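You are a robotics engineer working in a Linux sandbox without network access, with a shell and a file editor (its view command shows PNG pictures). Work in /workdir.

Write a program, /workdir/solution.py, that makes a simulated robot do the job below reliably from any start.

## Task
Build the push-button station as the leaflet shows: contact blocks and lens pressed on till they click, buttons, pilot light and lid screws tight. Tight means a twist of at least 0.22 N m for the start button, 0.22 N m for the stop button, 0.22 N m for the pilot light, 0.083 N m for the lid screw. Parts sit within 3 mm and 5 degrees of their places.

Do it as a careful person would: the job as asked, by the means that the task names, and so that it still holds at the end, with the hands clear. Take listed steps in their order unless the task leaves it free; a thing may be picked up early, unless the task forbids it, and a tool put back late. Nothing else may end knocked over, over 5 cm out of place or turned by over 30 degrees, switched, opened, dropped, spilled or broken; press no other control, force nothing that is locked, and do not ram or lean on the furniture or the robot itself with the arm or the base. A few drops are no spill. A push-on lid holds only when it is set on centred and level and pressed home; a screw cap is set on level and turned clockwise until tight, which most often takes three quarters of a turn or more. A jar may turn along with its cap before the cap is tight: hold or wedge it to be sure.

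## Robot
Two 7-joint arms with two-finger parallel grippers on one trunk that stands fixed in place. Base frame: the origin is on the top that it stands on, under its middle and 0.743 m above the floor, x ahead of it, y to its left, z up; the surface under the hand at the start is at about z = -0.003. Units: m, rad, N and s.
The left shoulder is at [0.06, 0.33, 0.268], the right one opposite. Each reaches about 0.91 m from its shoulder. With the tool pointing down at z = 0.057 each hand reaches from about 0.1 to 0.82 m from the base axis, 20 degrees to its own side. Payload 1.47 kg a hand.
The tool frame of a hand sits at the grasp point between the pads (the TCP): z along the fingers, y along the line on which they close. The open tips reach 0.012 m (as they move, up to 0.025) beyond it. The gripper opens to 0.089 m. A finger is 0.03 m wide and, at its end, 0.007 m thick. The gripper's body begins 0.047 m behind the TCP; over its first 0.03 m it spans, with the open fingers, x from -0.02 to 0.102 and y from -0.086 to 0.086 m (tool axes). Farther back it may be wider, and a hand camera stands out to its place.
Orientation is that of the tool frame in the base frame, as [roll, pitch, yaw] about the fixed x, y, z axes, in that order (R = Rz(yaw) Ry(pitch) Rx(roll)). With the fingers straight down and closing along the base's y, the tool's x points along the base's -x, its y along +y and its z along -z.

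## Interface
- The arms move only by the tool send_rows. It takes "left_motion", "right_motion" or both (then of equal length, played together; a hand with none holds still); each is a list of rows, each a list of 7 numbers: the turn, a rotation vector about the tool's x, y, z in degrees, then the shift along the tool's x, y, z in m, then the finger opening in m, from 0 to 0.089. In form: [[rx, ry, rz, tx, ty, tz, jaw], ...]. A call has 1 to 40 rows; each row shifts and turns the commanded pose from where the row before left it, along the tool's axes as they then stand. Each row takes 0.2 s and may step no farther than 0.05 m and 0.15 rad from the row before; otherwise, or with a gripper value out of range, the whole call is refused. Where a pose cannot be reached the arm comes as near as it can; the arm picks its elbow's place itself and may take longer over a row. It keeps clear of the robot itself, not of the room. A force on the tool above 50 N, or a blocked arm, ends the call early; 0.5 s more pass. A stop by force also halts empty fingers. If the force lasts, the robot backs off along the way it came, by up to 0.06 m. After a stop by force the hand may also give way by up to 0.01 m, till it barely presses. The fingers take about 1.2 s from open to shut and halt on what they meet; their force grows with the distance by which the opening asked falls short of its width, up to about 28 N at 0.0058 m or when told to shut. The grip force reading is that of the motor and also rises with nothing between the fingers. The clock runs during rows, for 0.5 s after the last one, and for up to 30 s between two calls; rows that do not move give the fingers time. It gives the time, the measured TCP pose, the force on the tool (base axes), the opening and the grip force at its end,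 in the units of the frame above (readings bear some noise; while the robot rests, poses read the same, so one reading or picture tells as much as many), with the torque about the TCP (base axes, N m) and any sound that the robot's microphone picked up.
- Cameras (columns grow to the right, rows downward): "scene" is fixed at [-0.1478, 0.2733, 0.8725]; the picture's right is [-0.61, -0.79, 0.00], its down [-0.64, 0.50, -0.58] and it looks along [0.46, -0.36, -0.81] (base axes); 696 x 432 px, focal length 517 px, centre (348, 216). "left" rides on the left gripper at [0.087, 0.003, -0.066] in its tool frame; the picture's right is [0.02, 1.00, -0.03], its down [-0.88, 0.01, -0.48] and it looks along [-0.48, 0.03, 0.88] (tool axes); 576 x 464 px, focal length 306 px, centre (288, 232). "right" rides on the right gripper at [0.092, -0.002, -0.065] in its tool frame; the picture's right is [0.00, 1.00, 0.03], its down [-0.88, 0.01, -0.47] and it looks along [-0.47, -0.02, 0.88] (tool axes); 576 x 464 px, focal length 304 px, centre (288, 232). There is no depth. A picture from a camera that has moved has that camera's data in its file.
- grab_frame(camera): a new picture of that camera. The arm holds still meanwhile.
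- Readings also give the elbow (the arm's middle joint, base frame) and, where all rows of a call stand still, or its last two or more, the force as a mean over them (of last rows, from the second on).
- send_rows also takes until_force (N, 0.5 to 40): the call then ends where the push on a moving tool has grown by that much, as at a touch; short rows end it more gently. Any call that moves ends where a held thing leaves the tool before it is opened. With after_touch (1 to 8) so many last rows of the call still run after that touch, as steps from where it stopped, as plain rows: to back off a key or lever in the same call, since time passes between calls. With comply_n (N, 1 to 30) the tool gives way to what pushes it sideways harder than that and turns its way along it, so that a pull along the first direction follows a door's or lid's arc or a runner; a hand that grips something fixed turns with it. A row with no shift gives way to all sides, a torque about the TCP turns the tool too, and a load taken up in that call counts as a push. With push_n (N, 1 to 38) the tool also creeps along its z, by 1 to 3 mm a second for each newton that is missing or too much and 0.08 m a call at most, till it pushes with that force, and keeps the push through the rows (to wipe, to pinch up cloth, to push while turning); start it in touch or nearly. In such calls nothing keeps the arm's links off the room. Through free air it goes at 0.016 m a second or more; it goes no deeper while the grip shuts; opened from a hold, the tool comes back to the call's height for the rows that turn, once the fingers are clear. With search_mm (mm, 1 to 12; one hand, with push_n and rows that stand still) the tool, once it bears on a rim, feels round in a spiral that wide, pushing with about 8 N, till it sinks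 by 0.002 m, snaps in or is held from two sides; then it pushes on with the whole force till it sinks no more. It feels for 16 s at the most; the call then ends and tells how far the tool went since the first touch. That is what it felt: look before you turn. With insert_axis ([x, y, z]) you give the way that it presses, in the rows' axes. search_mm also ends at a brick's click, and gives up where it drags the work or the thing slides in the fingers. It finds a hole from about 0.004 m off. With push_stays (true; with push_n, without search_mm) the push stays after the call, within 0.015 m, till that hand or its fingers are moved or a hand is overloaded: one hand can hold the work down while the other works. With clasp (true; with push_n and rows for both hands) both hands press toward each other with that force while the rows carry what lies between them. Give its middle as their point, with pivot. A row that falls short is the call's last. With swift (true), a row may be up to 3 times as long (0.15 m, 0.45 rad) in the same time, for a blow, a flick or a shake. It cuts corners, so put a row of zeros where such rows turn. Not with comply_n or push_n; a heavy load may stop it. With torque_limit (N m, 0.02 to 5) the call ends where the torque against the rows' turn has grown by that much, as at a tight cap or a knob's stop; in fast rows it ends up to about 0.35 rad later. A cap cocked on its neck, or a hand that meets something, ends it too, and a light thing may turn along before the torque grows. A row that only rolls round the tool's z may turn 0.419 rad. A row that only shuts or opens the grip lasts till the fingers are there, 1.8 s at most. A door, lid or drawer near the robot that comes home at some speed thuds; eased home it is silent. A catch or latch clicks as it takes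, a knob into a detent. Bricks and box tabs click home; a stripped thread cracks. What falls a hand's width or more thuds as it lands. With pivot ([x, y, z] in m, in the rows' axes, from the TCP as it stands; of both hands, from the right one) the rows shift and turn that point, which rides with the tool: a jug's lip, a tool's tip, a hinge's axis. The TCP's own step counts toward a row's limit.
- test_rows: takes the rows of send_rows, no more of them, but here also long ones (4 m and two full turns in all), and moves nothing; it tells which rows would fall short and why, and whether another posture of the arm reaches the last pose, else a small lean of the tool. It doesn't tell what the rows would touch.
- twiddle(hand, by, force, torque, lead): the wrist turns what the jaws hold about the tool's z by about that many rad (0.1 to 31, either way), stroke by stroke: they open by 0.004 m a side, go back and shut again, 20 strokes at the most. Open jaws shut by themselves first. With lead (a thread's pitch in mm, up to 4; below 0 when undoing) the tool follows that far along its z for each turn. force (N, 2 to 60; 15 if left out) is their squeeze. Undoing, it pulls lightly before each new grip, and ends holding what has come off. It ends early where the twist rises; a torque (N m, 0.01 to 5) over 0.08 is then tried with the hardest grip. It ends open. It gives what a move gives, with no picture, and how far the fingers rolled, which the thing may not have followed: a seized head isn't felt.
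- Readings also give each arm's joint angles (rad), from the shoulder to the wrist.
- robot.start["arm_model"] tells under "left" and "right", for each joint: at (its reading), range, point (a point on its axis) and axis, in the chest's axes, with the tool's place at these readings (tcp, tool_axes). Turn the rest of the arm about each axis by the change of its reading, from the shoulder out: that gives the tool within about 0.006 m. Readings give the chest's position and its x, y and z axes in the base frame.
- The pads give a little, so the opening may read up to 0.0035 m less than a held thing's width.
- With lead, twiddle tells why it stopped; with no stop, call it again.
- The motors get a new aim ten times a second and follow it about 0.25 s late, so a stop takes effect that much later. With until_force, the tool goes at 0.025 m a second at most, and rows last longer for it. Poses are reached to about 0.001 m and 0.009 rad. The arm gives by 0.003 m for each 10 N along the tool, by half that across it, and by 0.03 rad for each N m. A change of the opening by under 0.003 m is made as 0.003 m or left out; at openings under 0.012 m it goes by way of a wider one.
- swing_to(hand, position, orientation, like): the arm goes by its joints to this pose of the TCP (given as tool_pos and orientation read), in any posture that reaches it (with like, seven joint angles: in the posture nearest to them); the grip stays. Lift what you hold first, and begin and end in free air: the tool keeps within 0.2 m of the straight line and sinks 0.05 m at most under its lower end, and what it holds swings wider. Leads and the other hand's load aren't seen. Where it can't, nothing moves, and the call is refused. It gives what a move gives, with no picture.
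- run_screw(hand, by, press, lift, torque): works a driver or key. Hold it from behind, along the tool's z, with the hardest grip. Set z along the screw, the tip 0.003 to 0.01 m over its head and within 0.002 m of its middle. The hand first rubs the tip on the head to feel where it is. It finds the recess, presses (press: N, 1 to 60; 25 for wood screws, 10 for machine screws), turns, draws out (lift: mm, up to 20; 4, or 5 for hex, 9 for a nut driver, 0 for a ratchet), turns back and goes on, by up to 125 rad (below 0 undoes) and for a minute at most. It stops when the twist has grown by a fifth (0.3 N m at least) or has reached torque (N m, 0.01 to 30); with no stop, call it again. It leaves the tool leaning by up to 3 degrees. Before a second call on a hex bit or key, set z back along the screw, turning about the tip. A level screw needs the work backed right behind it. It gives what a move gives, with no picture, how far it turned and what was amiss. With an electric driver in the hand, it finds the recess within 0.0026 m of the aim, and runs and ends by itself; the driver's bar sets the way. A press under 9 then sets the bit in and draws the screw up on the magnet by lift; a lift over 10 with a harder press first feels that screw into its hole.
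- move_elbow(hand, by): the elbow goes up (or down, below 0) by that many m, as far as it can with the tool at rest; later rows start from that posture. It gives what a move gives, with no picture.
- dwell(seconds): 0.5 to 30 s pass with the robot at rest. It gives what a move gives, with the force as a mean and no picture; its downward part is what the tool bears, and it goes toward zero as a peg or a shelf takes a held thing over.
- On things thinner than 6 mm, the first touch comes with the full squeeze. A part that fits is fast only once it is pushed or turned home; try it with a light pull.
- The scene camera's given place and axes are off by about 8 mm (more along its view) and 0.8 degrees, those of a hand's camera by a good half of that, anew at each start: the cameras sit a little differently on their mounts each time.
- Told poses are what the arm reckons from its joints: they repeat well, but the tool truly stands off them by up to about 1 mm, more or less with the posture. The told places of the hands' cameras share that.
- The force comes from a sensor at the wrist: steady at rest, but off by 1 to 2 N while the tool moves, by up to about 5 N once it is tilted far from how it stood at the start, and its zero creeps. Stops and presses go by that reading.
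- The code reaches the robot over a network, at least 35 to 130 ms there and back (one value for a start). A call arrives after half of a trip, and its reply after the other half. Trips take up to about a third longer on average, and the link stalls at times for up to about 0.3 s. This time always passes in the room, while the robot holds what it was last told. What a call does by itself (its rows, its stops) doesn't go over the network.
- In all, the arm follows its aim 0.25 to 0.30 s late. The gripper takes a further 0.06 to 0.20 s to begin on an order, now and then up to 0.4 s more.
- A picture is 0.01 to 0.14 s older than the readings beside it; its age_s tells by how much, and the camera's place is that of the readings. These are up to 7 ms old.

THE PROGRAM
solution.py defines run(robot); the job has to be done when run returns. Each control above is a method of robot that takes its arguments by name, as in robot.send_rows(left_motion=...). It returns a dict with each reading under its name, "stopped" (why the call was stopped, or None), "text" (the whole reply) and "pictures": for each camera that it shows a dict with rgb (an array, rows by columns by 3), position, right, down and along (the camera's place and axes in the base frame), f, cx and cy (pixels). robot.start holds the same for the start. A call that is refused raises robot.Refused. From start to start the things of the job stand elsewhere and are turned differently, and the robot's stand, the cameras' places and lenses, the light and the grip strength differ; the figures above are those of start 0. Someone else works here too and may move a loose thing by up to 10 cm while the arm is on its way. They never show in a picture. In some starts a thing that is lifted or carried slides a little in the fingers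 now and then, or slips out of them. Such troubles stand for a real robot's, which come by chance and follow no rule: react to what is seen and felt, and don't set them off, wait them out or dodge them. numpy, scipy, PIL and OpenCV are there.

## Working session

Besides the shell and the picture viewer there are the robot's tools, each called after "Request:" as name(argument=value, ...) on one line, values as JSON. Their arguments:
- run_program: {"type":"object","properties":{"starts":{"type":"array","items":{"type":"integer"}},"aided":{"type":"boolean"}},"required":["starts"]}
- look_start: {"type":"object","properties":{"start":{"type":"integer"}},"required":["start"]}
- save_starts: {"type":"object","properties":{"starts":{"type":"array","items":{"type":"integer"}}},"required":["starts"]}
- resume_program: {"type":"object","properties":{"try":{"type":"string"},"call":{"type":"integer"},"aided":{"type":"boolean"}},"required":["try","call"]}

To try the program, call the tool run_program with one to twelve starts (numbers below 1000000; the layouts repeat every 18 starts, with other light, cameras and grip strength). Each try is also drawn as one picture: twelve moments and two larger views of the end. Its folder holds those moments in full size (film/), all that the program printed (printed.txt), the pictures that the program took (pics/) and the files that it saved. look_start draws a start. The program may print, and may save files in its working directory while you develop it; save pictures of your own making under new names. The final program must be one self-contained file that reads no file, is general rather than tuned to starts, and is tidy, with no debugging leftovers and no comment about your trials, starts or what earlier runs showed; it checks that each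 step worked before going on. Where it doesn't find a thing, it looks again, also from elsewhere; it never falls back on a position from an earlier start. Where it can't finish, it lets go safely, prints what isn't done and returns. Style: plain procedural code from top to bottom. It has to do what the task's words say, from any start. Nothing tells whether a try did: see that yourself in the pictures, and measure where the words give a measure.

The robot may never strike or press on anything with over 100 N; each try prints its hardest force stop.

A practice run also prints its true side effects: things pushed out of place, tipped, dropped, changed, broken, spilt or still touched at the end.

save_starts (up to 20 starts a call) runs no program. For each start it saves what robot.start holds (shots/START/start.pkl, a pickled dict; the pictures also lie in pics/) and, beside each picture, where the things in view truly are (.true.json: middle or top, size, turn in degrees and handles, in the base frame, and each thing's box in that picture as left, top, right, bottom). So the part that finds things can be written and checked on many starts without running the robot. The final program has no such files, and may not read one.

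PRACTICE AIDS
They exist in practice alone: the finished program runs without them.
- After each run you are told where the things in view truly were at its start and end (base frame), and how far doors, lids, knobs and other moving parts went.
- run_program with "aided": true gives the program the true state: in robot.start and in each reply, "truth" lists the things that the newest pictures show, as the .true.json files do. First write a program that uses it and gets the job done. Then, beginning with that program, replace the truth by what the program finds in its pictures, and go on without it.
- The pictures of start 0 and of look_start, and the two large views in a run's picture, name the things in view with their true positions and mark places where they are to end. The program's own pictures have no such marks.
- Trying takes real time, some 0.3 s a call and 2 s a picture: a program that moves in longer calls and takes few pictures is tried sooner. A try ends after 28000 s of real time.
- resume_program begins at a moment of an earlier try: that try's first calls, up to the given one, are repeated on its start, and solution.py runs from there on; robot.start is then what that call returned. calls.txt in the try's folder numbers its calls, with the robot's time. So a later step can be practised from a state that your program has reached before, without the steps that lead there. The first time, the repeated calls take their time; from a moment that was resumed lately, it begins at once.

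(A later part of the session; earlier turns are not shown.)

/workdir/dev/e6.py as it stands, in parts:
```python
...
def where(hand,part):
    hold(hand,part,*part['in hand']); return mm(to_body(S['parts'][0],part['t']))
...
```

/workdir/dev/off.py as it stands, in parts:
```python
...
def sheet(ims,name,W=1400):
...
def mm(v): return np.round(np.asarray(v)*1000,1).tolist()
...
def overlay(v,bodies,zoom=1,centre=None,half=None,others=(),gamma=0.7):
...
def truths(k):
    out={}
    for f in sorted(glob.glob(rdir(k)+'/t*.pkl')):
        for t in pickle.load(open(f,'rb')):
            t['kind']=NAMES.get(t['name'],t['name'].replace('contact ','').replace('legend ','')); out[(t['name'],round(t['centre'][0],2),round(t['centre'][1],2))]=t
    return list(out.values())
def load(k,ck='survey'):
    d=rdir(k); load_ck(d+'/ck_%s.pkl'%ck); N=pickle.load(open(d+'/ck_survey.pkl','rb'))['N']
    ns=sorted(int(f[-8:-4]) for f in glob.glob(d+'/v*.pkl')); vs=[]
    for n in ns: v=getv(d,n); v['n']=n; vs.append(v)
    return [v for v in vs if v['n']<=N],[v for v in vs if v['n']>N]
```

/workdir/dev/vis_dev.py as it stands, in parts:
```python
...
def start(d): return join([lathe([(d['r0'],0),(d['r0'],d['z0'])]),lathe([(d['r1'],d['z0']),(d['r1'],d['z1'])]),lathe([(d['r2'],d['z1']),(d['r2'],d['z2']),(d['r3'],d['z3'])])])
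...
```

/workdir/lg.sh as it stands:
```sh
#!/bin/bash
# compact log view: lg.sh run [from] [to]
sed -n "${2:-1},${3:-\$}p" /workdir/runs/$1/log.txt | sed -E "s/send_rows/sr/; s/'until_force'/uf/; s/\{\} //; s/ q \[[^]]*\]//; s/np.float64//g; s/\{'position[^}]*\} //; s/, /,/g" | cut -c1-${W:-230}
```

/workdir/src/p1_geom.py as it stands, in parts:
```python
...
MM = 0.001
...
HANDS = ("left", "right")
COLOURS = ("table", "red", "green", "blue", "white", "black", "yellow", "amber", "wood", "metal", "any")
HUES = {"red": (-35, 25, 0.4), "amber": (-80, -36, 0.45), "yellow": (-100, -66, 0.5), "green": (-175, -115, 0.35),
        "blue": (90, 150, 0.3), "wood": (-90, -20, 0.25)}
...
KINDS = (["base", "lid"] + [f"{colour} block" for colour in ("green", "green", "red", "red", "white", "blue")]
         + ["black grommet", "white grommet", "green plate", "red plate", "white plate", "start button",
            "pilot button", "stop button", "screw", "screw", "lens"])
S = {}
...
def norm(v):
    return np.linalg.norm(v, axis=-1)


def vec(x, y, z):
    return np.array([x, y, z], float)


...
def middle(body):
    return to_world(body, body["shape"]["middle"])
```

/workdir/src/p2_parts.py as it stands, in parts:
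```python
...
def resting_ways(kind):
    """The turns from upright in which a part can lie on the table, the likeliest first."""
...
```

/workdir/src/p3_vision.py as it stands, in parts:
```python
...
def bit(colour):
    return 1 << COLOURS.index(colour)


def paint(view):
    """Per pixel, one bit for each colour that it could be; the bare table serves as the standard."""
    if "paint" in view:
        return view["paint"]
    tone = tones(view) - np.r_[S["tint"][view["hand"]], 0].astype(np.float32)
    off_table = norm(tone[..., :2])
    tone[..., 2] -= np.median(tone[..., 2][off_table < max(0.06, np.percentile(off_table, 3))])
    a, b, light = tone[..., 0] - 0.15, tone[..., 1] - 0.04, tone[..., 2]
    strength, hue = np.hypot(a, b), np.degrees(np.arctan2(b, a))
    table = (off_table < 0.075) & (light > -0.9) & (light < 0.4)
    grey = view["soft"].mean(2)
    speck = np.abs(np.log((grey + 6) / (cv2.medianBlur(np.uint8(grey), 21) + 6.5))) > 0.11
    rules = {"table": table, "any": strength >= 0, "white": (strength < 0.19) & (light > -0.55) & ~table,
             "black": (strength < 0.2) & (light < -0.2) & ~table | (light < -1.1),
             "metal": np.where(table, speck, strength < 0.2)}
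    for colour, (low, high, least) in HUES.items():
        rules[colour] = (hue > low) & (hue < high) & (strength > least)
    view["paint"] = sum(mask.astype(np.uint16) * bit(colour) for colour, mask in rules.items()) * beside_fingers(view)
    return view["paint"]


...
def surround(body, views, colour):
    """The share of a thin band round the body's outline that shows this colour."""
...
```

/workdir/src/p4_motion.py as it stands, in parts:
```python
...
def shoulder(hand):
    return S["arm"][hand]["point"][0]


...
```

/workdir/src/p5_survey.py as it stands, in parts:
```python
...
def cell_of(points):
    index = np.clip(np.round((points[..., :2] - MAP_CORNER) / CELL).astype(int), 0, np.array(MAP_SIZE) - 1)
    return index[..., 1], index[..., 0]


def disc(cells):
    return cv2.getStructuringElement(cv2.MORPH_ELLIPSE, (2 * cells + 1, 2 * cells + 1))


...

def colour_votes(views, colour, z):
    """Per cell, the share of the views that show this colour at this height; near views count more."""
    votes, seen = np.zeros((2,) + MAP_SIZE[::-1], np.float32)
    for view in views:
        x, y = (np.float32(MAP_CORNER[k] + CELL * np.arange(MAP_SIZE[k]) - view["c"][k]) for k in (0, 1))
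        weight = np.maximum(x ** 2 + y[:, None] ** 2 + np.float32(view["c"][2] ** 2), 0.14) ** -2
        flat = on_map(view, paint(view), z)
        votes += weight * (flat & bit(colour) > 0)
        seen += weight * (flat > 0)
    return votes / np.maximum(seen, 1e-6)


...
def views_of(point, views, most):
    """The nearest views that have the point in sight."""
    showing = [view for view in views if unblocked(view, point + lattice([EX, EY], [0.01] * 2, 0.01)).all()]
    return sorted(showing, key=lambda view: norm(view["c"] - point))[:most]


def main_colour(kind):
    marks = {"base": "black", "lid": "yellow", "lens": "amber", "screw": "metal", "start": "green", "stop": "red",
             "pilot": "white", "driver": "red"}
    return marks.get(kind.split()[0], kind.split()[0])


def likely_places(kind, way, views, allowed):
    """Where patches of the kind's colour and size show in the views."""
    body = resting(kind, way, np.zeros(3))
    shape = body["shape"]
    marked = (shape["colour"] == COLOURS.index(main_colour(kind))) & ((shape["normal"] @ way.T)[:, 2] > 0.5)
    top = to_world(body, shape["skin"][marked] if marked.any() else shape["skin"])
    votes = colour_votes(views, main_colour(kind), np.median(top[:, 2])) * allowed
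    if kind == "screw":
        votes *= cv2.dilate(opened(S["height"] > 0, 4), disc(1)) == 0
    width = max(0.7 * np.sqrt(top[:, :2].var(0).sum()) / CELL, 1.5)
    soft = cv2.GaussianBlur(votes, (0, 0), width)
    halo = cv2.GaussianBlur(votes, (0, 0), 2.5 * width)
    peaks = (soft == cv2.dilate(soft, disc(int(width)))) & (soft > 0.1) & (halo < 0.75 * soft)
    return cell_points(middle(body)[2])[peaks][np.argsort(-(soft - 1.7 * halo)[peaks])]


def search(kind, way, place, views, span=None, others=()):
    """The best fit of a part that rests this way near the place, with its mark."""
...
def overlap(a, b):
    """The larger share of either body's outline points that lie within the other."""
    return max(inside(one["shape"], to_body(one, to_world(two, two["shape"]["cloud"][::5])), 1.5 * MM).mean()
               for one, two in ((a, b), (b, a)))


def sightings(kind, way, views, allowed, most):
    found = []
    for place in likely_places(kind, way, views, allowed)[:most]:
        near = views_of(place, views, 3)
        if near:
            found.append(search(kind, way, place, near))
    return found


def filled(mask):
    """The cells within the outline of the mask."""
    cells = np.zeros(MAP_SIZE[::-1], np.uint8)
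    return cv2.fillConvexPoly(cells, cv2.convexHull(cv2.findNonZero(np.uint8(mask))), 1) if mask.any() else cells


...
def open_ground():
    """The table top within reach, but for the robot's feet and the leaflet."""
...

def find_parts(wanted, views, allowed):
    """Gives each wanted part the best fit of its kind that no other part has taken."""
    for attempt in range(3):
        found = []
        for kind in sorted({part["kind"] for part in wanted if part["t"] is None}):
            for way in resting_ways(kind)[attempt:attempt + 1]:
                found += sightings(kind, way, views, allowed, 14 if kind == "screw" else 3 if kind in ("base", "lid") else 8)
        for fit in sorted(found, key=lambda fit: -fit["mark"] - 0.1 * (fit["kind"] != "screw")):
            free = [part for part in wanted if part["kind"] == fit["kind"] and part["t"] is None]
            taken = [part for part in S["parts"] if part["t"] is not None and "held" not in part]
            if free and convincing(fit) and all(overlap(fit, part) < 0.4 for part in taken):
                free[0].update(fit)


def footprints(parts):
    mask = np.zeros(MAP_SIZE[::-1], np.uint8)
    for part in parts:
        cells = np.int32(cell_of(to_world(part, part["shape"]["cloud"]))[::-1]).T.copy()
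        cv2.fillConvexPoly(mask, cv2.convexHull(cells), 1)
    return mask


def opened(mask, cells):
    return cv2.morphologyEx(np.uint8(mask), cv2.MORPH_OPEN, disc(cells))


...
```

View /workdir/start0/pics/000_scene.png

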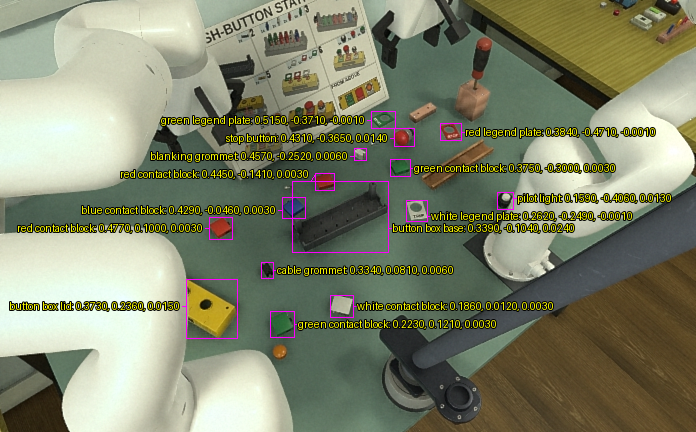

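```bash
cd /workdir && export OMP_NUM_THREADS=1 OPENBLAS_NUM_THREADS=1 && sed -i 's/"pilot": "white", "driver": "red"/"pilot": "metal", "driver": "red"/' src/p5_survey.py && cat > dev/t21.py <<'E'
exec(open('/workdir/dev/off.py').read())
for k in eval(sys.argv[1]):
    vs,cl=load(k); T=truths(k); og=open_ground(); o=[]
    for kind in ('pilot button','screw','white plate','white grommet','black grommet','white block','start button'):
        pl=likely_places(kind,resting_ways(kind)[0],vs,og)
        for t in T:
            if t['kind']==kind:
                d=norm((pl-t['centre'])[:,:2]); ok=np.flatnonzero(d<0.012); o.append('%s#%s'%(kind[:7],ok[0] if len(ok) else 'NONE%.0f'%(d.min()*1000)))
    print(k,*o)
E
(python dev/t21.py "range(9)" & python dev/t21.py "range(9,18)"; wait) | sort -n
cat > /tmp/a.py <<'E'
exec(open('/workdir/dev/off.py').read())
vs,cl=load(12); p=vec(0.433,-0.512,0)
ims=[]
for v in views_of(p,vs,4):
    ims.append(overlay(v,[],4,p,30)); w=dict(v); w['rgb']=np.dstack([np.uint8(paint(v)&bit('metal')>0)*255]*3); ims.append(overlay(w,[],4,p,30))
c=cell_of(p); print(open_ground()[c], (cv2.dilate(opened(S["height"] > 0, 4), disc(1)))[c], colour_votes(vs,'metal',S['table']+.005)[c[0]-3:c[0]+4,c[1]-3:c[1]+4].round(1))
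sheet(ims,'a',960)
E
python /tmp/a.py
```

```text
0 pilot b#18 white p#3 white g#0 black g#0 white b#1 start b#0
1 pilot b#3 white p#2 white g#5 black g#0 white b#0 start b#0
2 pilot b#9 screw#2 white p#1 white g#0 black g#0 white b#0 start b#0
3 pilot b#9 white p#2 white g#0 black g#1 white b#0 start b#0
4 pilot b#3 white p#4 white g#0 black g#0 white b#0 start b#0
5 pilot b#13 white p#6 white g#0 black g#0 white b#1 start b#0
6 pilot b#0 white p#3 white g#0 black g#0 white b#0 start b#0
7 pilot b#1 white p#3 white g#0 black g#1 white b#0 start b#0
8 pilot b#1 white p#2 white g#0 black g#0 white b#1 start b#0
9 pilot b#7 white p#5 white g#0 black g#1 white b#0 start b#0
10 pilot b#2 white p#2 white g#0 black g#0 white b#1 start b#0
11 pilot b#2 white p#1 white g#0 black g#0 white b#0 start b#0
12 pilot b#8 screw#12 white p#4 white g#0 black g#0 white b#1 start b#0
13 pilot b#1 white p#2 white g#1 black g#0 white b#1 start b#0
14 pilot b#11 white p#1 white g#0 black g#0 white b#0 start b#0
15 pilot b#2 white p#1 white g#0 black g#0 white b#0 start b#0
16 pilot b#2 white p#2 white g#0 black g#0 white b#1 start b#0
17 pilot b#2 white p#3 white g#51 black g#0 white b#0 start b#0
True 0 [[0.5 1.  1.  0.7 0.5 0.6 0.5]
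 [0.8 1.  1.  0.9 0.5 0.7 0.8]
 [0.1 0.9 1.  0.9 0.8 0.8 0.7]
 [0.2 0.3 0.6 0.9 0.8 0.8 0.6]
 [0.3 0.4 0.6 0.9 0.9 0.8 0.7]
 [0.2 0.3 0.2 0.5 0.7 0.8 0.8]
 [0.2 0.2 0.2 0.3 0.3 0.5 0.3]]
```

View /workdir/v/a.png

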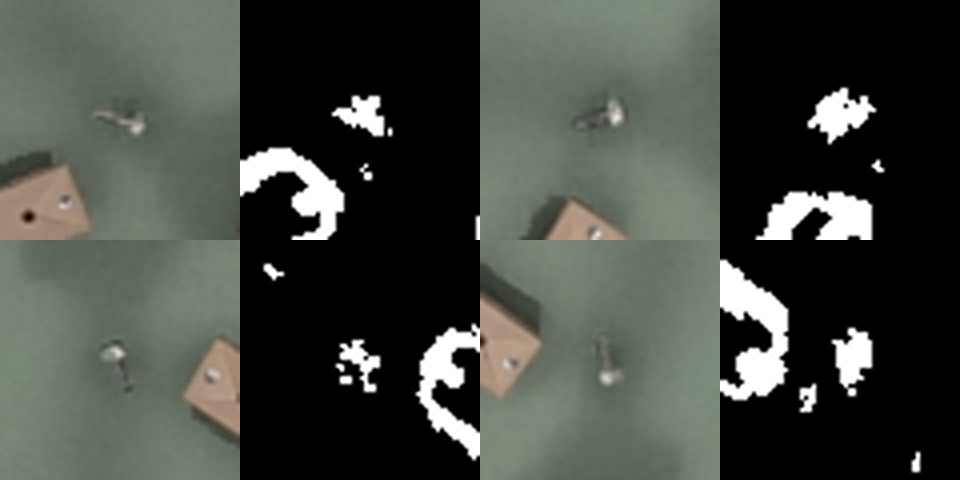

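```bash
cd /workdir && export OMP_NUM_THREADS=1 OPENBLAS_NUM_THREADS=1 && python - <<'E'
import re
s=open('src/p5_survey.py').read()
a=s.index('def sightings('); b=s.index('def filled(')
s=s[:a]+'''def placed(without=()):
    """The parts whose places are known and that are in no hand."""
    return [part for part in S["parts"] if part["t"] is not None and "held" not in part
            and not any(part is other for other in without)]


def sightings(kind, ways, views, allowed, most):
    """Fits of this kind at the likeliest places that no other part takes, the best first."""
    found, allowed = [], allowed & (cv2.dilate(footprints(placed()), disc(2)) == 0)
    for way in ways:
        for place in likely_places(kind, way, views, allowed)[:most]:
            near = views_of(place, views, 3)
            if near:
                fit = search(kind, way, place, near)
                found.append({**fit, "merit": fit["mark"] * (0.2 + 0.8 * surround(fit, near, "table") ** 2)})
            if sum(fit["merit"] > 0.42 for fit in found) >= KINDS.count(kind) + (KINDS.count(kind) > 1):
                break
    distinct = []
    for fit in sorted(found, key=lambda fit: -fit["merit"]):
        if all(overlap(fit, other) < 0.4 for other in distinct + placed()):
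            distinct.append(fit)
    return distinct


'''+s[b:]
a=s.index('def find_parts('); b=s.index('def footprints(')
s=s[:a]+'''def find_parts(views):
    """Takes the parts that the views leave no doubt about; the colourful ones come first."""
    allowed = open_ground()
    kinds = {part["kind"] for part in S["parts"] if part["t"] is None} - {"driver"}
    for kind in sorted(kinds, key=lambda kind: (main_colour(kind) not in HUES, main_colour(kind) == "metal", kind)):
        wanted = [part for part in S["parts"] if part["kind"] == kind and part["t"] is None]
        for part, fit in zip(wanted, sightings(kind, resting_ways(kind)[:1], views, allowed, 16 if kind == "screw" else 8)):
            note(kind, mm(middle(fit)), round(fit["mark"], 2), round(fit["merit"], 2))
            if fit["merit"] > 0.26:
                part.update(fit)


'''+s[b:]
open('src/p5_survey.py','w').write(s)
E
cat > dev/t22.py <<'E'
exec(open('/workdir/dev/off.py').read())
for k in eval(sys.argv[1]):
    vs,cl=load(k); T=truths(k); o=[]
    def note(kind,m,mark,merit):
        e=min([norm((np.array(m)*MM-t['centre'])[:2]) for t in T if t['kind']==kind],default=-.001)*1000
        if merit<0.36 or e>4 or kind=='screw': o.append('%s(%.0f,%.0f)%.2f/%.2f e%.0f'%(kind,*m[:2],mark,merit,e))
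    for p in S['parts'][2:]: p['t']=None
    t=time.time(); find_parts(vs); print(k,'%.0fs'%(time.time()-t),*o,[p['kind'] for p in S['parts'] if p['t'] is None])
E
(python dev/t22.py "range(9)" & python dev/t22.py "range(9,18)"; wait) | sort -n
```

```text
0 12s pilot button(271,-235)0.09/0.06 e204 screw(479,-72)0.47/0.46 e-1 screw(464,-304)0.35/0.35 e-1 ['pilot button']
1 13s lens(301,241)0.35/0.29 e-1 start button(201,115)0.26/0.26 e3 black grommet(170,-3)0.30/0.30 e1 white grommet(104,250)0.33/0.16 e5 screw(364,-101)0.35/0.35 e-1 screw(347,-143)0.29/0.29 e-1 ['white grommet']
2 12s screw(381,-456)0.48/0.47 e352 screw(384,-104)0.41/0.40 e3 []
3 11s pilot button(357,-439)0.51/0.32 e0 screw(369,-274)0.54/0.53 e-1 screw(534,-296)0.46/0.45 e-1 []
4 13s start button(601,-390)0.31/0.31 e1 stop button(379,-502)0.40/0.30 e1 screw(529,-250)0.42/0.42 e-1 screw(142,386)0.57/0.32 e-1 []
5 13s screw(484,-250)0.43/0.43 e-1 screw(343,-421)0.38/0.38 e-1 []
6 14s white grommet(120,118)0.34/0.34 e1 screw(339,-335)0.42/0.42 e-1 screw(270,-352)0.35/0.34 e-1 []
7 13s stop button(486,-348)0.47/0.25 e1 screw(360,-194)0.51/0.51 e-1 screw(352,-49)0.43/0.43 e-1 ['stop button']
8 16s black grommet(402,220)0.32/0.20 e1 white grommet(470,-53)0.32/0.26 e1 screw(143,-576)0.37/0.37 e-1 screw(411,-321)0.29/0.28 e-1 ['black grommet', 'white grommet']
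9 12s screw(382,-263)0.53/0.52 e-1 screw(129,-403)0.57/0.36 e-1 []
10 12s blue block(248,174)0.43/0.32 e1 green block(489,-27)0.37/0.33 e2 green plate(357,-395)0.39/0.27 e2 screw(465,-249)0.33/0.33 e-1 screw(514,-333)0.32/0.32 e-1 []
11 12s green block(283,-7)0.44/0.35 e1 screw(702,-322)0.52/0.52 e-1 screw(633,-110)0.48/0.48 e-1 []
12 12s green plate(221,-392)0.48/0.22 e2 screw(188,-347)0.46/0.46 e295 screw(436,-512)0.43/0.43 e3 ['green plate']
13 11s green plate(357,-38)0.22/0.22 e1 lens(352,-43)0.64/0.15 e1 screw(644,-229)0.50/0.49 e-1 screw(319,-331)0.38/0.38 e-1 ['green plate', 'lens']
14 13s white block(293,115)0.49/0.32 e1 pilot button(509,-269)0.12/0.05 e203 screw(312,-276)0.48/0.48 e-1 screw(189,-211)0.43/0.42 e-1 ['pilot button']
15 13s white grommet(82,191)0.34/0.29 e2 screw(158,-71)0.52/0.52 e-1 screw(463,-81)0.32/0.26 e-1 ['screw']
16 15s stop button(425,-294)0.56/0.30 e1 screw(436,-72)0.37/0.37 e-1 screw(381,-206)0.35/0.35 e-1 []
17 13s green plate(244,-56)0.37/0.26 e2 red block(350,244)0.54/0.54 e5 white grommet(557,288)0.35/0.15 e409 screw(546,-167)0.45/0.44 e-1 screw(344,-314)0.49/0.38 e-1 ['white grommet']
```

```bash
cd /workdir && export OMP_NUM_THREADS=1 OPENBLAS_NUM_THREADS=1 && cat > /tmp/a.py <<'E'
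exec(open('/workdir/dev/off.py').read())
ims=[]
for k,kind in ((0,'pilot button'),(14,'pilot button'),(17,'white grommet'),(1,'white grommet')):
    vs,cl=load(k); p=np.array([t['centre'] for t in truths(k) if t['kind']==kind][0]); print(k,p,min(norm((p-shoulder(h))[:2]) for h in HANDS))
    for v in views_of(p,vs,3):
        ims.append(overlay(v,[],2,p,45)); w=dict(v); w['rgb']=np.dstack([np.uint8(paint(v)&bit(c)>0)*255 for c in ('white','table','black')]); ims.append(overlay(w,[],2,p,45))
sheet(ims,'a',1080)
E
python /tmp/a.py
```

```text
0 [ 0.159 -0.406  0.013] 0.12492052723631936
14 [ 0.365 -0.412  0.011] 0.31563320409139467
17 [0.148 0.289 0.006] 0.09704024938137784
1 [0.109 0.25  0.005] 0.09379862045893855
```

View /workdir/v/a.png

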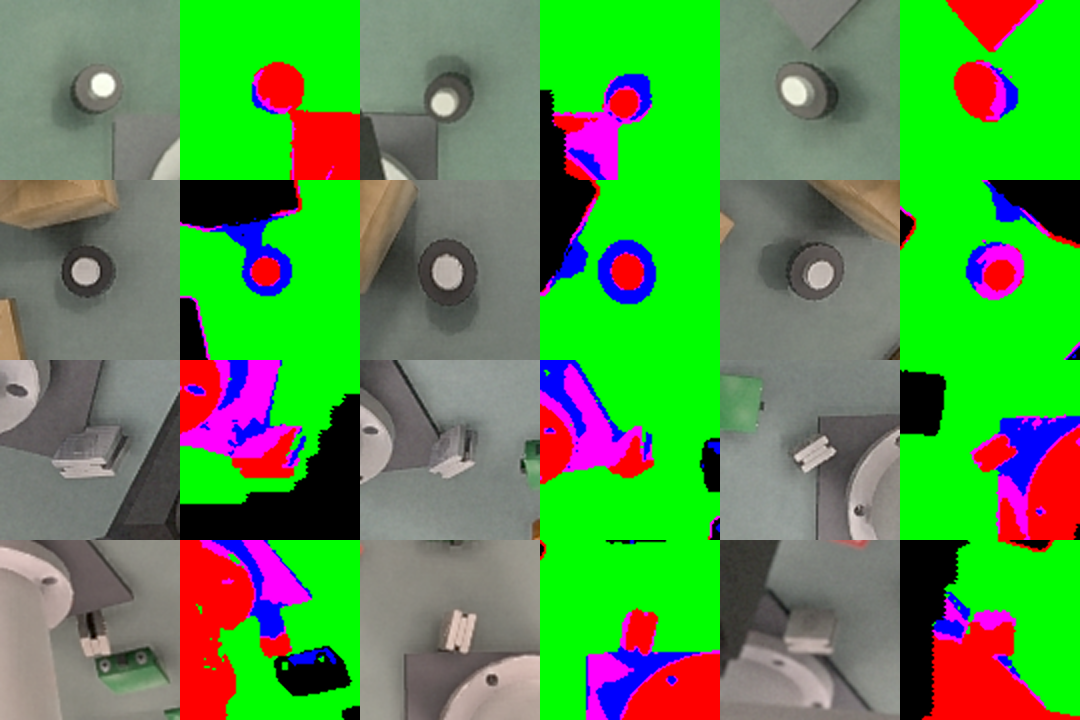

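```bash
cd /workdir && export OMP_NUM_THREADS=1 OPENBLAS_NUM_THREADS=1 && python - <<'E'
def sub(f,a,b):
    s=open(f).read(); assert s.count(a)==1,(f,a,s.count(a)); open(f,'w').write(s.replace(a,b))
sub('src/p5_survey.py','"pilot": "metal"','"pilot": "white"')
sub('src/p1_geom.py','"metal", "any")','"metal", "bright", "any")')
sub('src/p3_vision.py','''"metal": np.where(table, speck, strength < 0.2)}''','''"metal": np.where(table, speck, strength < 0.2), "bright": (strength < 0.19) & (light > 0.15) & ~table}''')
sub('src/p5_survey.py','''    votes = colour_votes(views, main_colour(kind), np.median(top[:, 2])) * allowed
''','''    colours = {"white": ("white", "bright", "bright")}.get(main_colour(kind), [main_colour(kind)])
    votes = colour_votes(views, colours, np.median(top[:, 2])) * allowed
''')
sub('src/p5_survey.py','''def colour_votes(views, colour, z):
    """Per cell, the share of the views that show this colour at this height; near views count more."""''','''def colour_votes(views, colours, z):
    """Per cell, the share of the views that show these colours at this height; near views count more."""''')
sub('src/p5_survey.py','''weight * (flat & bit(colour) > 0)''','''weight * np.mean([flat & bit(colour) > 0 for colour in colours], 0, np.float32)''')
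E
cat > dev/sub.py <<'E'
def sub(f,a,b):
    import glob
    f=glob.glob('/workdir/src/%s*'%f)[0] if len(f)==2 else f
    s=open(f).read(); assert s.count(a)==1,(f,a,s.count(a)); open(f,'w').write(s.replace(a,b))
def redef(name,new):
    """replace a top-level function in whichever source file has it"""
    import glob,re
    for f in glob.glob('/workdir/src/p*.py'):
        s=open(f).read(); m=re.search(r'^def %s\(.*?(?=^(?:def |# ---|[A-Z_]+ = )|\Z)'%name,s,re.S|re.M)
        if m:
            tail='\n\n' if m.end()<len(s) else ''
            open(f,'w').write(s[:m.start()]+(new.strip('\n')+'\n'+tail if new.strip() else '')+s[m.end():]); return
    raise KeyError(name)
E
(python dev/t21.py "range(9)" & python dev/t21.py "range(9,18)"; wait) | sort -n
```

```text
0 pilot b#26 white p#1 white g#0 black g#0 white b#0 start b#0
1 pilot b#7 white p#1 white g#0 black g#0 white b#0 start b#0
2 pilot b#0 screw#2 white p#1 white g#0 black g#0 white b#0 start b#0
3 pilot b#1 white p#1 white g#0 black g#1 white b#0 start b#0
4 pilot b#0 white p#1 white g#0 black g#0 white b#0 start b#0
5 pilot b#6 white p#3 white g#0 black g#0 white b#0 start b#0
6 pilot b#0 white p#1 white g#0 black g#0 white b#0 start b#0
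7 pilot b#0 white p#1 white g#0 black g#1 white b#0 start b#0
8 pilot b#1 white p#1 white g#0 black g#0 white b#0 start b#0
9 pilot b#1 white p#3 white g#0 black g#1 white b#0 start b#0
10 pilot b#0 white p#1 white g#0 black g#0 white b#0 start b#0
11 pilot b#1 white p#1 white g#0 black g#0 white b#0 start b#0
12 pilot b#0 screw#12 white p#2 white g#0 black g#0 white b#0 start b#0
13 pilot b#0 white p#1 white g#0 black g#0 white b#0 start b#0
14 pilot b#0 white p#1 white g#0 black g#0 white b#0 start b#0
15 pilot b#0 white p#1 white g#0 black g#0 white b#0 start b#0
16 pilot b#0 white p#1 white g#0 black g#0 white b#0 start b#0
17 pilot b#0 white p#1 white g#0 black g#0 white b#0 start b#0
```

```bash
cd /workdir && grep -h -E "# (in hand|settle|station|placed)" runs/01[4-6]_start0/log.txt runs/02[1-6]_start0/log.txt | sed -E 's/np.float64//g; s/([0-9]\.[0-9]{2})[0-9]+/\1/g; s/ +/ /g' | awk '!s[$0]++' | tail -64 | paste - - | cut -c1-200; python - <<'E'
import pickle,numpy as np
s=pickle.load(open('/workdir/runs/035_start0/start.pkl','rb')); print(np.round(s['arm_model']['left']['range'],2).tolist()); print(np.round(s['arm_model']['left']['point'],3).tolist()); print([k for k in s])
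E
grep -h -o -E "(stopped|heard|REFUSED)[^.;]*" runs/*/log.txt | sed -E 's/[0-9.-]+/N/g' | sort | uniq -c | sort -rn | cut -c1-220 | head -20
```

```text
 # settle green block [0.5, -0.2, 0.0] [-0. 0. -0.6] 0.77	 # in hand green block [-0.3, -0.2, 0.4] [ 0.1 -0.2 -0.1] 0.63
 # settle green block [-0.2, -1.7, -0.7] [-0. -0. 0.1] 0.77	 # in hand green block [-0.1, -0.0, 0.1] [-0.1 0.7 0. ] 0.45
 # station [-0.6, -1.1, -0.0] [-0. -0. 0.02] 0.48	 # station [1.7, 1.6, -0.1] [ 0.01 -0. 0.1 ] 0.45
 # placed [-39.1, 3.3, 4.6] 0.61	 # settle black grommet [0.1, -0.9, -0.2] [-0. 0. 0.] 0.67
 # in hand black grommet [-0.5, -0.1, 0.2] [ 0. -0.1 -0. ] 0.42	 # settle black grommet [0.2, 0.4, 0.0] [-0. 0. -0.1] 0.69
 # in hand black grommet [-0.6, -0.0, 0.3] [ 0. -0.6 -0. ] 0.49	 # settle black grommet [0.4, 0.5, 0.0] [ 0. -0. -0.5] 0.74
 # in hand black grommet [-0.6, 0.0, 0.4] [ 0. -0.4 -0. ] 0.44	 # settle black grommet [0.1, 0.6, 0.0] [-0. 0. 0.] 0.74
 # in hand black grommet [-0.5, -0.0, 0.2] [ 0. -0.2 -0. ] 0.44	 # settle black grommet [0.7, 0.5, 0.5] [-0. -0. 0.3] 0.52
 # in hand black grommet [0.0, 0.2, 0.3] [-0. 0.1 0. ] 0.20	 # station [0.3, 0.2, -0.1] [-0. -0. -0.07] 0.50
 # station [0.3, -0.5, -0.1] [-0. 0. 0.29] 0.53	 # placed [-98.4, -8.5, 7.3] 0.56
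 # settle white grommet [1.1, 1.4, 0.1] [-0. 0. -0.4] 0.70	 # in hand white grommet [0.4, 0.1, -0.1] [ 0. 1.1 -0. ] 0.14
 # station [-0.5, -0.7, -0.0] [0. 0.01 0.03] 0.50	 # station [0.2, 0.5, 0.2] [ 0.01 0.01 -0.11] 0.46
 # placed [98.6, -8.8, 7.4] 0.48	 # settle lid [0.6, 0.1, 0.6] [-0.1 0.1 -0. ] 0.73
 # in hand lid [-0.6, -0.0, 0.4] [ 0. -0.7 0.1] 0.14	 # station [-3.2, -3.2, 0.0] [0. 0. 0.] 0.0
 # station [-0.5, -2.3, 0.0] [ 0. -0. 0.08] 0.13	 # placed [-0.7, 0.1, 25.7] 0.17
 # settle lid [0.7, 0.2, 0.6] [-0.1 0.1 -0. ] 0.76	 # in hand lid [0.0, 0.2, 0.3] [-0.1 -0.1 -0.1] 0.46
 # station [-0.2, 0.9, 0.0] [-0. 0.01 -0.14] 0.42	 # station [-0.4, -0.2, 0.6] [-0.01 -0. -0.09] 0.69
 # placed [-0.0, 0.0, 24.1] 0.69	 # settle white plate [0.4, 0.4, 0.0] [-0. 0. 0.2] 0.73
 # in hand white plate [-0.4, -0.2, 0.5] [-0.1 0.6 0.1] 0.35	 # station [0.1, -1.6, -0.0] [ 0. -0. 0.09] 0.77
 # station [0.6, -0.3, 0.0] [-0.01 0. 0.28] 0.79	 # placed [52.7, 3.4, 58.4] 0.44
 # settle pilot button [-0.2, 2.6, -0.7] [-0. -0. -1.2] 0.36	 # in hand pilot button [0.6, -0.1, -1.0] [-0. 0.3 0. ] 0.29
 # settle pilot button [-0.6, -0.5, 0.0] [ 0. -0. -0.7] 0.38	 # in hand pilot button [0.5, -0.2, -0.6] [-0. 0.6 -0. ] 0.37
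 # station [-0.5, -0.1, -0.6] [-0.02 0. -0.08] 0.78	 # settle pilot button [0.5, 1.2, -0.0] [0. 0. 1.3] 0.32
 # in hand pilot button [0.3, -0.2, -0.9] [-0. 0.5 -0. ] 0.41	 # station [-0.3, 0.0, -0.4] [-0.02 0. -0.06] 0.77
 # settle screw [-0.4, -0.6, 0.0] [-0. 0. -0.5] 0.53	 # settle screw [0.5, -0.6, 0.0] [-0. 0. 3.3] 0.51
 # in hand screw [-0.3, -0.1, 0.1] [ 0. 0.5 -0. ] 0.39	 # station [-1.5, -0.3, 0.0] [-0.01 0. 0.04] 0.78
 # station [0.2, 0.4, -0.2] [-0.01 0. -0.03] 0.75	 # placed [90.1, 19.1, 51.9] 0.19
[[-3.05, 3.05], [-2.02, 2.06], [-3.05, 3.05], [-0.05, 3.16], [-3.05, 3.05], [-1.66, 3.11], [-3.05, 3.05]]
[[0.06, 0.33, 0.0], [0.06, 0.33, 0.0], [0.049, 0.335, 0.293], [0.093, 0.308, 0.295], [0.39, 0.125, 0.255], [0.39, 0.125, 0.255], [0.455, 0.085, 0.158]]
['stopped', 'text', 'clock', 'left_tool_pos', 'left_orientation', 'left_force', 'left_wrist_torque', 'left_width', 'left_grasp_force', 'left_joint angles', 'left_elbow', 'right_tool_pos', 'right_orientation', 'right_force', 'right_wrist_torque', 'right_width', 'right_grasp_force', 'right_joint angles', 'right_elbow', 'chest position', 'chest axes', 'truth', 'pictures', 'arm_model']
     15 stopped in row N (left hand): the force on the tool changed by as much as was asked
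      8 REFUSED it found no way there
      6 stopped in row N (right hand): TOUCH
      5 stopped', 'text', 'clock', 'chest position', 'chest axes', 'truth', 'pictures']
      5 stopped (left hand): the force on the tool passed its limit at N N (the readings are from after the stop)
      3 stopped in row N (right hand): the torque grew by the amount asked
      2 stopped in row N (right hand): the force on the tool changed by as much as was asked
      2 heard: snap
      1 stopped: the twist has grown', 'clock': N
      1 stopped: the twist has grown
      1 stopped: the twist at the wrist rose to the torque asked for
      1 stopped': 'the twist has grown', 'text': 'clock: N
      1 stopped', 'text', 'clock', 'chest position', 'chest axes', 'heard', 'truth', 'pictures']
      1 stopped in row N (left hand): the held thing left the tool
      1 stopped in row N (left hand): TOUCH
      1 stopped (left hand): the arm was blocked
      1 heard: thud stopped (right hand): the held thing left the tool
      1 heard: snap stopped in row N (right hand): the force on the tool changed by as much as was asked
```

```bash
cd /workdir && ls runs/025_start0 runs/031_start0 | head -40; for r in 024 026 031 033; do echo "#### $r"; f=$(ls runs/${r}_start0/*.py 2>/dev/null | head -1); [ -n "$f" ] && sed -n '/^def run(robot)/,$p' $f; done
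```

```text
runs/025_start0:
calls.txt
film
film.png
log.txt
pics
printed.txt
solution.py
v0183.pkl
v0187.pkl

runs/031_start0:
calls.txt
ck_driver.pkl
film
film.png
log.txt
pics
printed.txt
solution.py
v0239.pkl
v0244.pkl
v0248.pkl
v0250.pkl
v0253.pkl
#### 024
def run(robot):
    restore(robot,'/workdir/runs/021_start0/ck_plate.pkl'); _N[0]=180; S['working']='right'; S['table']=S['level']['right']; S['jaw']['right']=0.04
    part=S['parts'][14]; part.update(resting(part['kind'],np.eye(3),vec(0.338,0.098,0)))
    hand,yaw=over(part,52,4,48.7,range(0,360,30),14.5,100,61); snap(hand)
    probe(hand,part,52,4,[60,57,54,53],yaw,5); snap(hand)
    p0=tool(hand)[0].copy()
    move(hand,p0); set_jaw(hand,0.037)
    roll(hand,-150,23)
    for k in range(6):
        set_jaw(hand,0); move(hand,p0-EZ*0.003)
        r=roll(hand,300,12,torque_limit=0.08); note(where(hand,part))
        p0[2]=tool(hand)[0][2]
        if r['stopped']: break
        move(hand,p0); set_jaw(hand,0.037); roll(hand,-300,23); snap(hand)
    move(hand,p0-EZ*0.007)
    checkpoint('tw')
    for k in range(20):
        r=roll(hand,3,3); note(heading(tool(hand)[1][:,0]).round(1))
        if abs(r[hand+'_wrist_torque'][2])>0.7: break
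    snap(hand)
#### 026
def run(robot):
    restore(robot,'/workdir/runs/021_start0/ck_plate.pkl'); _N[0]=180; S['working']='right'; S['table']=S['level']['right']; S['jaw']['right']=0.04
    part=S['parts'][14]; part.update(resting(part['kind'],np.eye(3),vec(0.338,0.098,0)))
    part=S['parts'][16]; part.update(resting('screw',turn(EZ,110)@turn(EY,80),vec(0.464,-0.302,0)))
    v=view_from('right',middle(part),0.14,(0,)); part.update(search('screw',turn(EY,80),middle(part),[v])); note(part['mark'])
    hand,yaw=over(part,90,19,52,range(0,360,15),7,100,59); snap(hand)
    probe(hand,part,90,19,[59,57,56,55,54,53,52,51,50],yaw,2); snap(hand)
    finish(hand,part,(90,19,52,yaw))
    checkpoint('screw')
#### 031
def run(robot):
    restore(robot,'/workdir/runs/030_start0/ck_sd.pkl'); hand='right'; base=S['parts'][0]
    d=dict(kind='driver',shape=S['shapes']['driver'],scale=1.0,t=vec(402.8,-556.2,5.4)*MM,R=turn(EY,2)@turn(EZ,6.5)); S['parts'].append(d)
    F=S['fixtures']; S['fixtures']=F[(norm(F[:,:2]-d['t'][:2])>0.09)|(F[:,2]<0.072)]
    R=base['R']@pointing_down(180,-25); tip=to_world(base,vec(-86,0,32)*MM); p=tip-R[:,2]*pad_tip(0.057)
    assert travel('left',p-0.06*R[:,2],R); set_jaw('left',0.075); fit_station(snap('left'),None)
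    R=base['R']@pointing_down(180,-25); tip=to_world(base,vec(-86,0,32)*MM); p=tip-R[:,2]*pad_tip(0.057)
    move('left',p,R,step=0.01,until_force=8); set_jaw('left',0)
    S['working']=hand
    R=d['R']@pointing_down(0); p=to_world(d,vec(0,0,0.160))
    assert travel(hand,p+0.08*EZ,R); set_jaw(hand,0.046); snap(hand)
    move(hand,p-0.07*R[:,2],R); move(hand,p,R,step=0.01,until_force=6); set_jaw(hand,0); snap(hand)
    p1,R1=tool(hand); hold(hand,d,(d['t']-p1)@R1,R1.T@d['R'])
    move(hand,p-0.09*R[:,2],R,step=0.015); snap(hand)
    g=dict(t=to_world(base,vec(90,19,85)*MM),R=turn(EZ,0))
    note(mm(d['in hand'][0]))
    assert travel(hand,*tool_for(d,g)); v=snap(hand); fit_station(v,d)
    checkpoint('driver')
#### 033
def run(robot):
    restore(robot,'/workdir/runs/031_start0/ck_driver.pkl'); hand='right'; base=S['parts'][0]; d=S['parts'][-1]
    note({k:v for k,v in robot.start.items() if k not in ('pictures','arm_model') and not k.startswith(('left','right'))})
    hold_still(hand,4); hold_still(hand,5,push_n=14)
    for k in range(22):
        r=send(hand,[[0,0,3,0,0,0,0]]+[[0]*7]*3)
        note(3*k+3,round(heading(tool(hand)[1][:,0]),1))
        if r.get('heard') or abs(r['right_wrist_torque'][2])>0.6: break
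    snap(hand)
```

```bash
cd /workdir; W=150 ./lg.sh 024_start0 | sed -n '22,70p' | grep -v snap | cut -d' ' -f1,3- | head -44; sed -n '/^def run(robot)/,$p' runs/032_start0/solution.py; W=420 ./lg.sh 032_start0 | head -14
```

```text
  # 54 [52.0,3.6,53.8]
196 sr r 1 [335.0,-156.2,86.6] F [-0.1,0.4,-1.4] T [-0.09,0.01,0.0] w 0.03 g 28.0
  # 53 [52.1,3.8,53.3]
198 sr r 1 [335.1,-156.2,86.6] F [0.1,0.4,-0.9] T [-0.11,0.06,0.0] w 0.03 g 28.0
199 sr r 1 [335.2,-156.1,86.7] F [0.1,0.4,0.1] T [-0.06,0.04,0.0] w 0.0369 g 0.1
200 sr r 7 [335.4,-156.0,87.1] F [-0.1,0.3,0.1] T [-0.05,0.0,-0.01] w 0.0369 g 0.1
201 sr r 1 [335.4,-155.9,87.2] F [0.1,0.7,0.5] T [-0.08,0.02,0.02] w 0.03 g 27.7
202 sr r 1 [335.7,-155.9,87.1] F [-2.5,-0.6,9.5] T [-0.11,0.16,0.01] w 0.03 g 27.8
203 sr r 25 {'torque_limit': 0.08} [336.1,-155.9,85.7] F [-0.6,1.0,3.5] T [-0.07,0.04,0.03] w 0.03 g 27.8
  # [52.2,5.1,52.4]
204 sr r 1 [335.1,-156.0,85.9] F [0.6,0.4,-0.2] T [-0.09,-0.03,-0.02] w 0.03 g 27.9
205 sr r 1 [335.2,-156.1,85.8] F [0.2,0.5,-0.6] T [-0.08,0.04,0.0] w 0.0369 g 0.1
206 sr r 14 [335.3,-156.1,85.4] F [0.2,0.7,-0.4] T [-0.11,0.05,-0.01] w 0.0369 g 0.1
208 sr r 1 [335.2,-156.1,85.4] F [0.4,0.5,-0.4] T [-0.08,0.06,-0.02] w 0.03 g 28.0
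209 sr r 1 [335.6,-155.8,85.3] F [-1.7,-0.4,7.2] T [-0.1,0.16,-0.02] w 0.03 g 28.3
210 sr r 25 {'torque_limit': 0.08} [335.7,-155.8,84.1] F [0.3,-0.1,3.2] T [-0.14,-0.06,0.03] w 0.03 g 28.1
  # [52.3,4.7,50.8]
211 sr r 1 [335.2,-156.7,84.1] F [0.3,0.6,-0.1] T [-0.07,-0.07,0.02] w 0.03 g 27.8
212 sr r 1 [335.2,-156.9,84.0] F [-0.2,0.3,-0.5] T [-0.05,-0.01,0.0] w 0.0369 g 0.1
213 sr r 14 [334.8,-156.3,84.4] F [0.3,0.4,-0.4] T [-0.05,0.06,0.0] w 0.0369 g 0.1
215 sr r 1 [334.8,-156.4,83.9] F [-0.1,0.4,-0.4] T [-0.08,0.0,0.03] w 0.03 g 28.0
216 sr r 1 [335.4,-155.7,83.9] F [-2.1,-0.8,6.8] T [-0.12,0.05,0.01] w 0.03 g 27.9
217 sr r 25 {'torque_limit': 0.08} [336.0,-155.5,82.7] F [-1.2,0.5,3.8] T [0.05,-0.06,0.03] w 0.03 g 28.6
  # [51.9,4.9,49.3]
218 sr r 1 [335.5,-156.4,83.0] F [0.0,0.4,-0.1] T [0.06,-0.08,-0.01] w 0.03 g 28.2
219 sr r 1 [335.4,-156.5,82.9] F [0.0,0.2,-0.5] T [-0.04,0.0,0.0] w 0.0369 g 0.1
220 sr r 14 [335.2,-156.6,82.5] F [0.1,0.3,-0.1] T [-0.05,0.02,0.0] w 0.0369 g 0.0
222 sr r 1 [335.3,-156.6,82.7] F [0.4,0.3,0.1] T [-0.06,0.03,0.02] w 0.03 g 27.4
223 sr r 1 [335.5,-155.9,82.6] F [-0.6,-2.3,6.8] T [-0.05,0.07,0.02] w 0.03 g 28.4
224 sr r 25 {'torque_limit': 0.08} [336.0,-155.5,82.4] F [0.0,0.1,0.0] T [-0.06,0.01,0.0] w 0.03 g 28.5 stopped in row 4 (right hand): the t
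  # [51.5,4.3,49.0]
225 sr r 1 [336.6,-155.3,82.2] F [-4.6,-2.3,16.1] T [-0.18,0.19,0.01] w 0.03 g 27.9
CHECKPOINT 225
226 sr r 1 [336.7,-155.2,82.2] F [-2.4,-2.5,15.2] T [-0.22,0.19,0.04] w 0.03 g 27.3
  # 132.6
227 sr r 1 [337.0,-155.0,82.2] F [-1.7,-2.2,14.8] T [-0.22,0.22,0.06] w 0.03 g 27.9
  # 129.7
228 sr r 1 [337.2,-154.6,82.3] F [-1.3,-2.4,14.7] T [-0.18,0.27,0.08] w 0.03 g 27.6
  # 126.6
229 sr r 1 [337.4,-154.6,82.3] F [-0.4,-0.6,13.7] T [-0.24,0.24,0.1] w 0.03 g 27.6
  # 123.6
230 sr r 1 [337.7,-154.6,82.3] F [0.0,-0.7,13.5] T [-0.24,0.26,0.11] w 0.03 g 27.7
  # 120.9
231 sr r 1 [338.2,-154.6,82.2] F [0.7,-0.8,13.3] T [-0.25,0.29,0.13] w 0.03 g 27.9
def run(robot):
    restore(robot,'/workdir/runs/031_start0/ck_driver.pkl'); hand='right'; base=S['parts'][0]; d=S['parts'][-1]
    home=dict(t=vec(402.8,-556.2,5.4)*MM,R=turn(EY,2)@turn(EZ,6.5))
    def look():
        v=snap(hand); p,R=tool(hand); hold(hand,d,*d['in hand'])
        f=refine(d,[v],(1.5*MM,1.5*MM,1.5*MM,0.02,0.05,0.005),frame=R,reaches=(6,4,3,2,2,1)); hold(hand,d,(f['t']-p)@R,R.T@f['R']); note(mm(d['in hand'][0]),judge(f,[v])); return v
    fit_station(look(),d)
    move(hand,*tool_for(d,dict(t=to_world(base,vec(90,19,71)*MM),R=np.eye(3))),step=0.01,until_force=4); look()
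    for k in range(3):
        r=command('run_screw',hand=hand,by=40,press=10,lift=4,torque=0.11); note(where(hand,d)); fit_station(look(),d)
        if r['stopped'] or 'twist' in r['text']: break
    rise(hand,0.03); fit_station(look(),d); snap('left')
    p,R=tool_for(d,home)
    travel(hand,p-0.085*R[:,2],R); look(); p,R=tool_for(d,home)
    move(hand,p-0.075*R[:,2],R); move(hand,p+0.003*R[:,2],R,step=0.005,until_force=5); snap(hand)
    let_go(hand,d); rise(hand,0.08); snap(hand)
    set_jaw('left',0.075); p,R=tool('left'); move('left',p-0.07*R[:,2])
    view_from(hand,to_world(base,vec(90,19,58)*MM),0.12,(-35,-25))
254 snap right 38
   # [0.4,0.8,158.9] 0.7252120259728073
   # station [0.3,0.1,0.2] [-0.   -0.   -0.12] 0.6910595206931794
255 351.7/41 sr r 2 {uf: 4} [343.2,-195.6,225.7] F [-0.1,0.3,-0.9] T [-0.04,-0.01,0.0] w 0.0288 g 27.6
256 snap right 42
   # [0.5,1.2,159.0] 0.73029353106545
257 425.5/183 run_screw r 0 {'by': 40,'press': 10,'lift': 4,'torque': 0.11} [339.6,-196.5,223.2] F [0.0,0.5,-1.0] T [-0.07,-0.01,0.0] w 0.0284 g 27.9 turned: 5.253
   # [92.5,12.4,68.5]
258 snap right 184
   # [-0.9,0.8,159.7] 0.626370449704697
   # station [0.0,0.1,-0.1] [-0.01  0.    0.07] 0.6745192309178507
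259 464.4/271 run_screw r 0 {'by': 40,'press': 10,'lift': 4,'torque': 0.11} [342.9,-197.1,216.3] F [0.2,0.8,0.3] T [-0.11,0.04,-0.01] w 0.0284 g 28.3 turned: 13.107 stopped: the twist has grown
   # [93.8,17.8,60.6]
260 snap right 271
```

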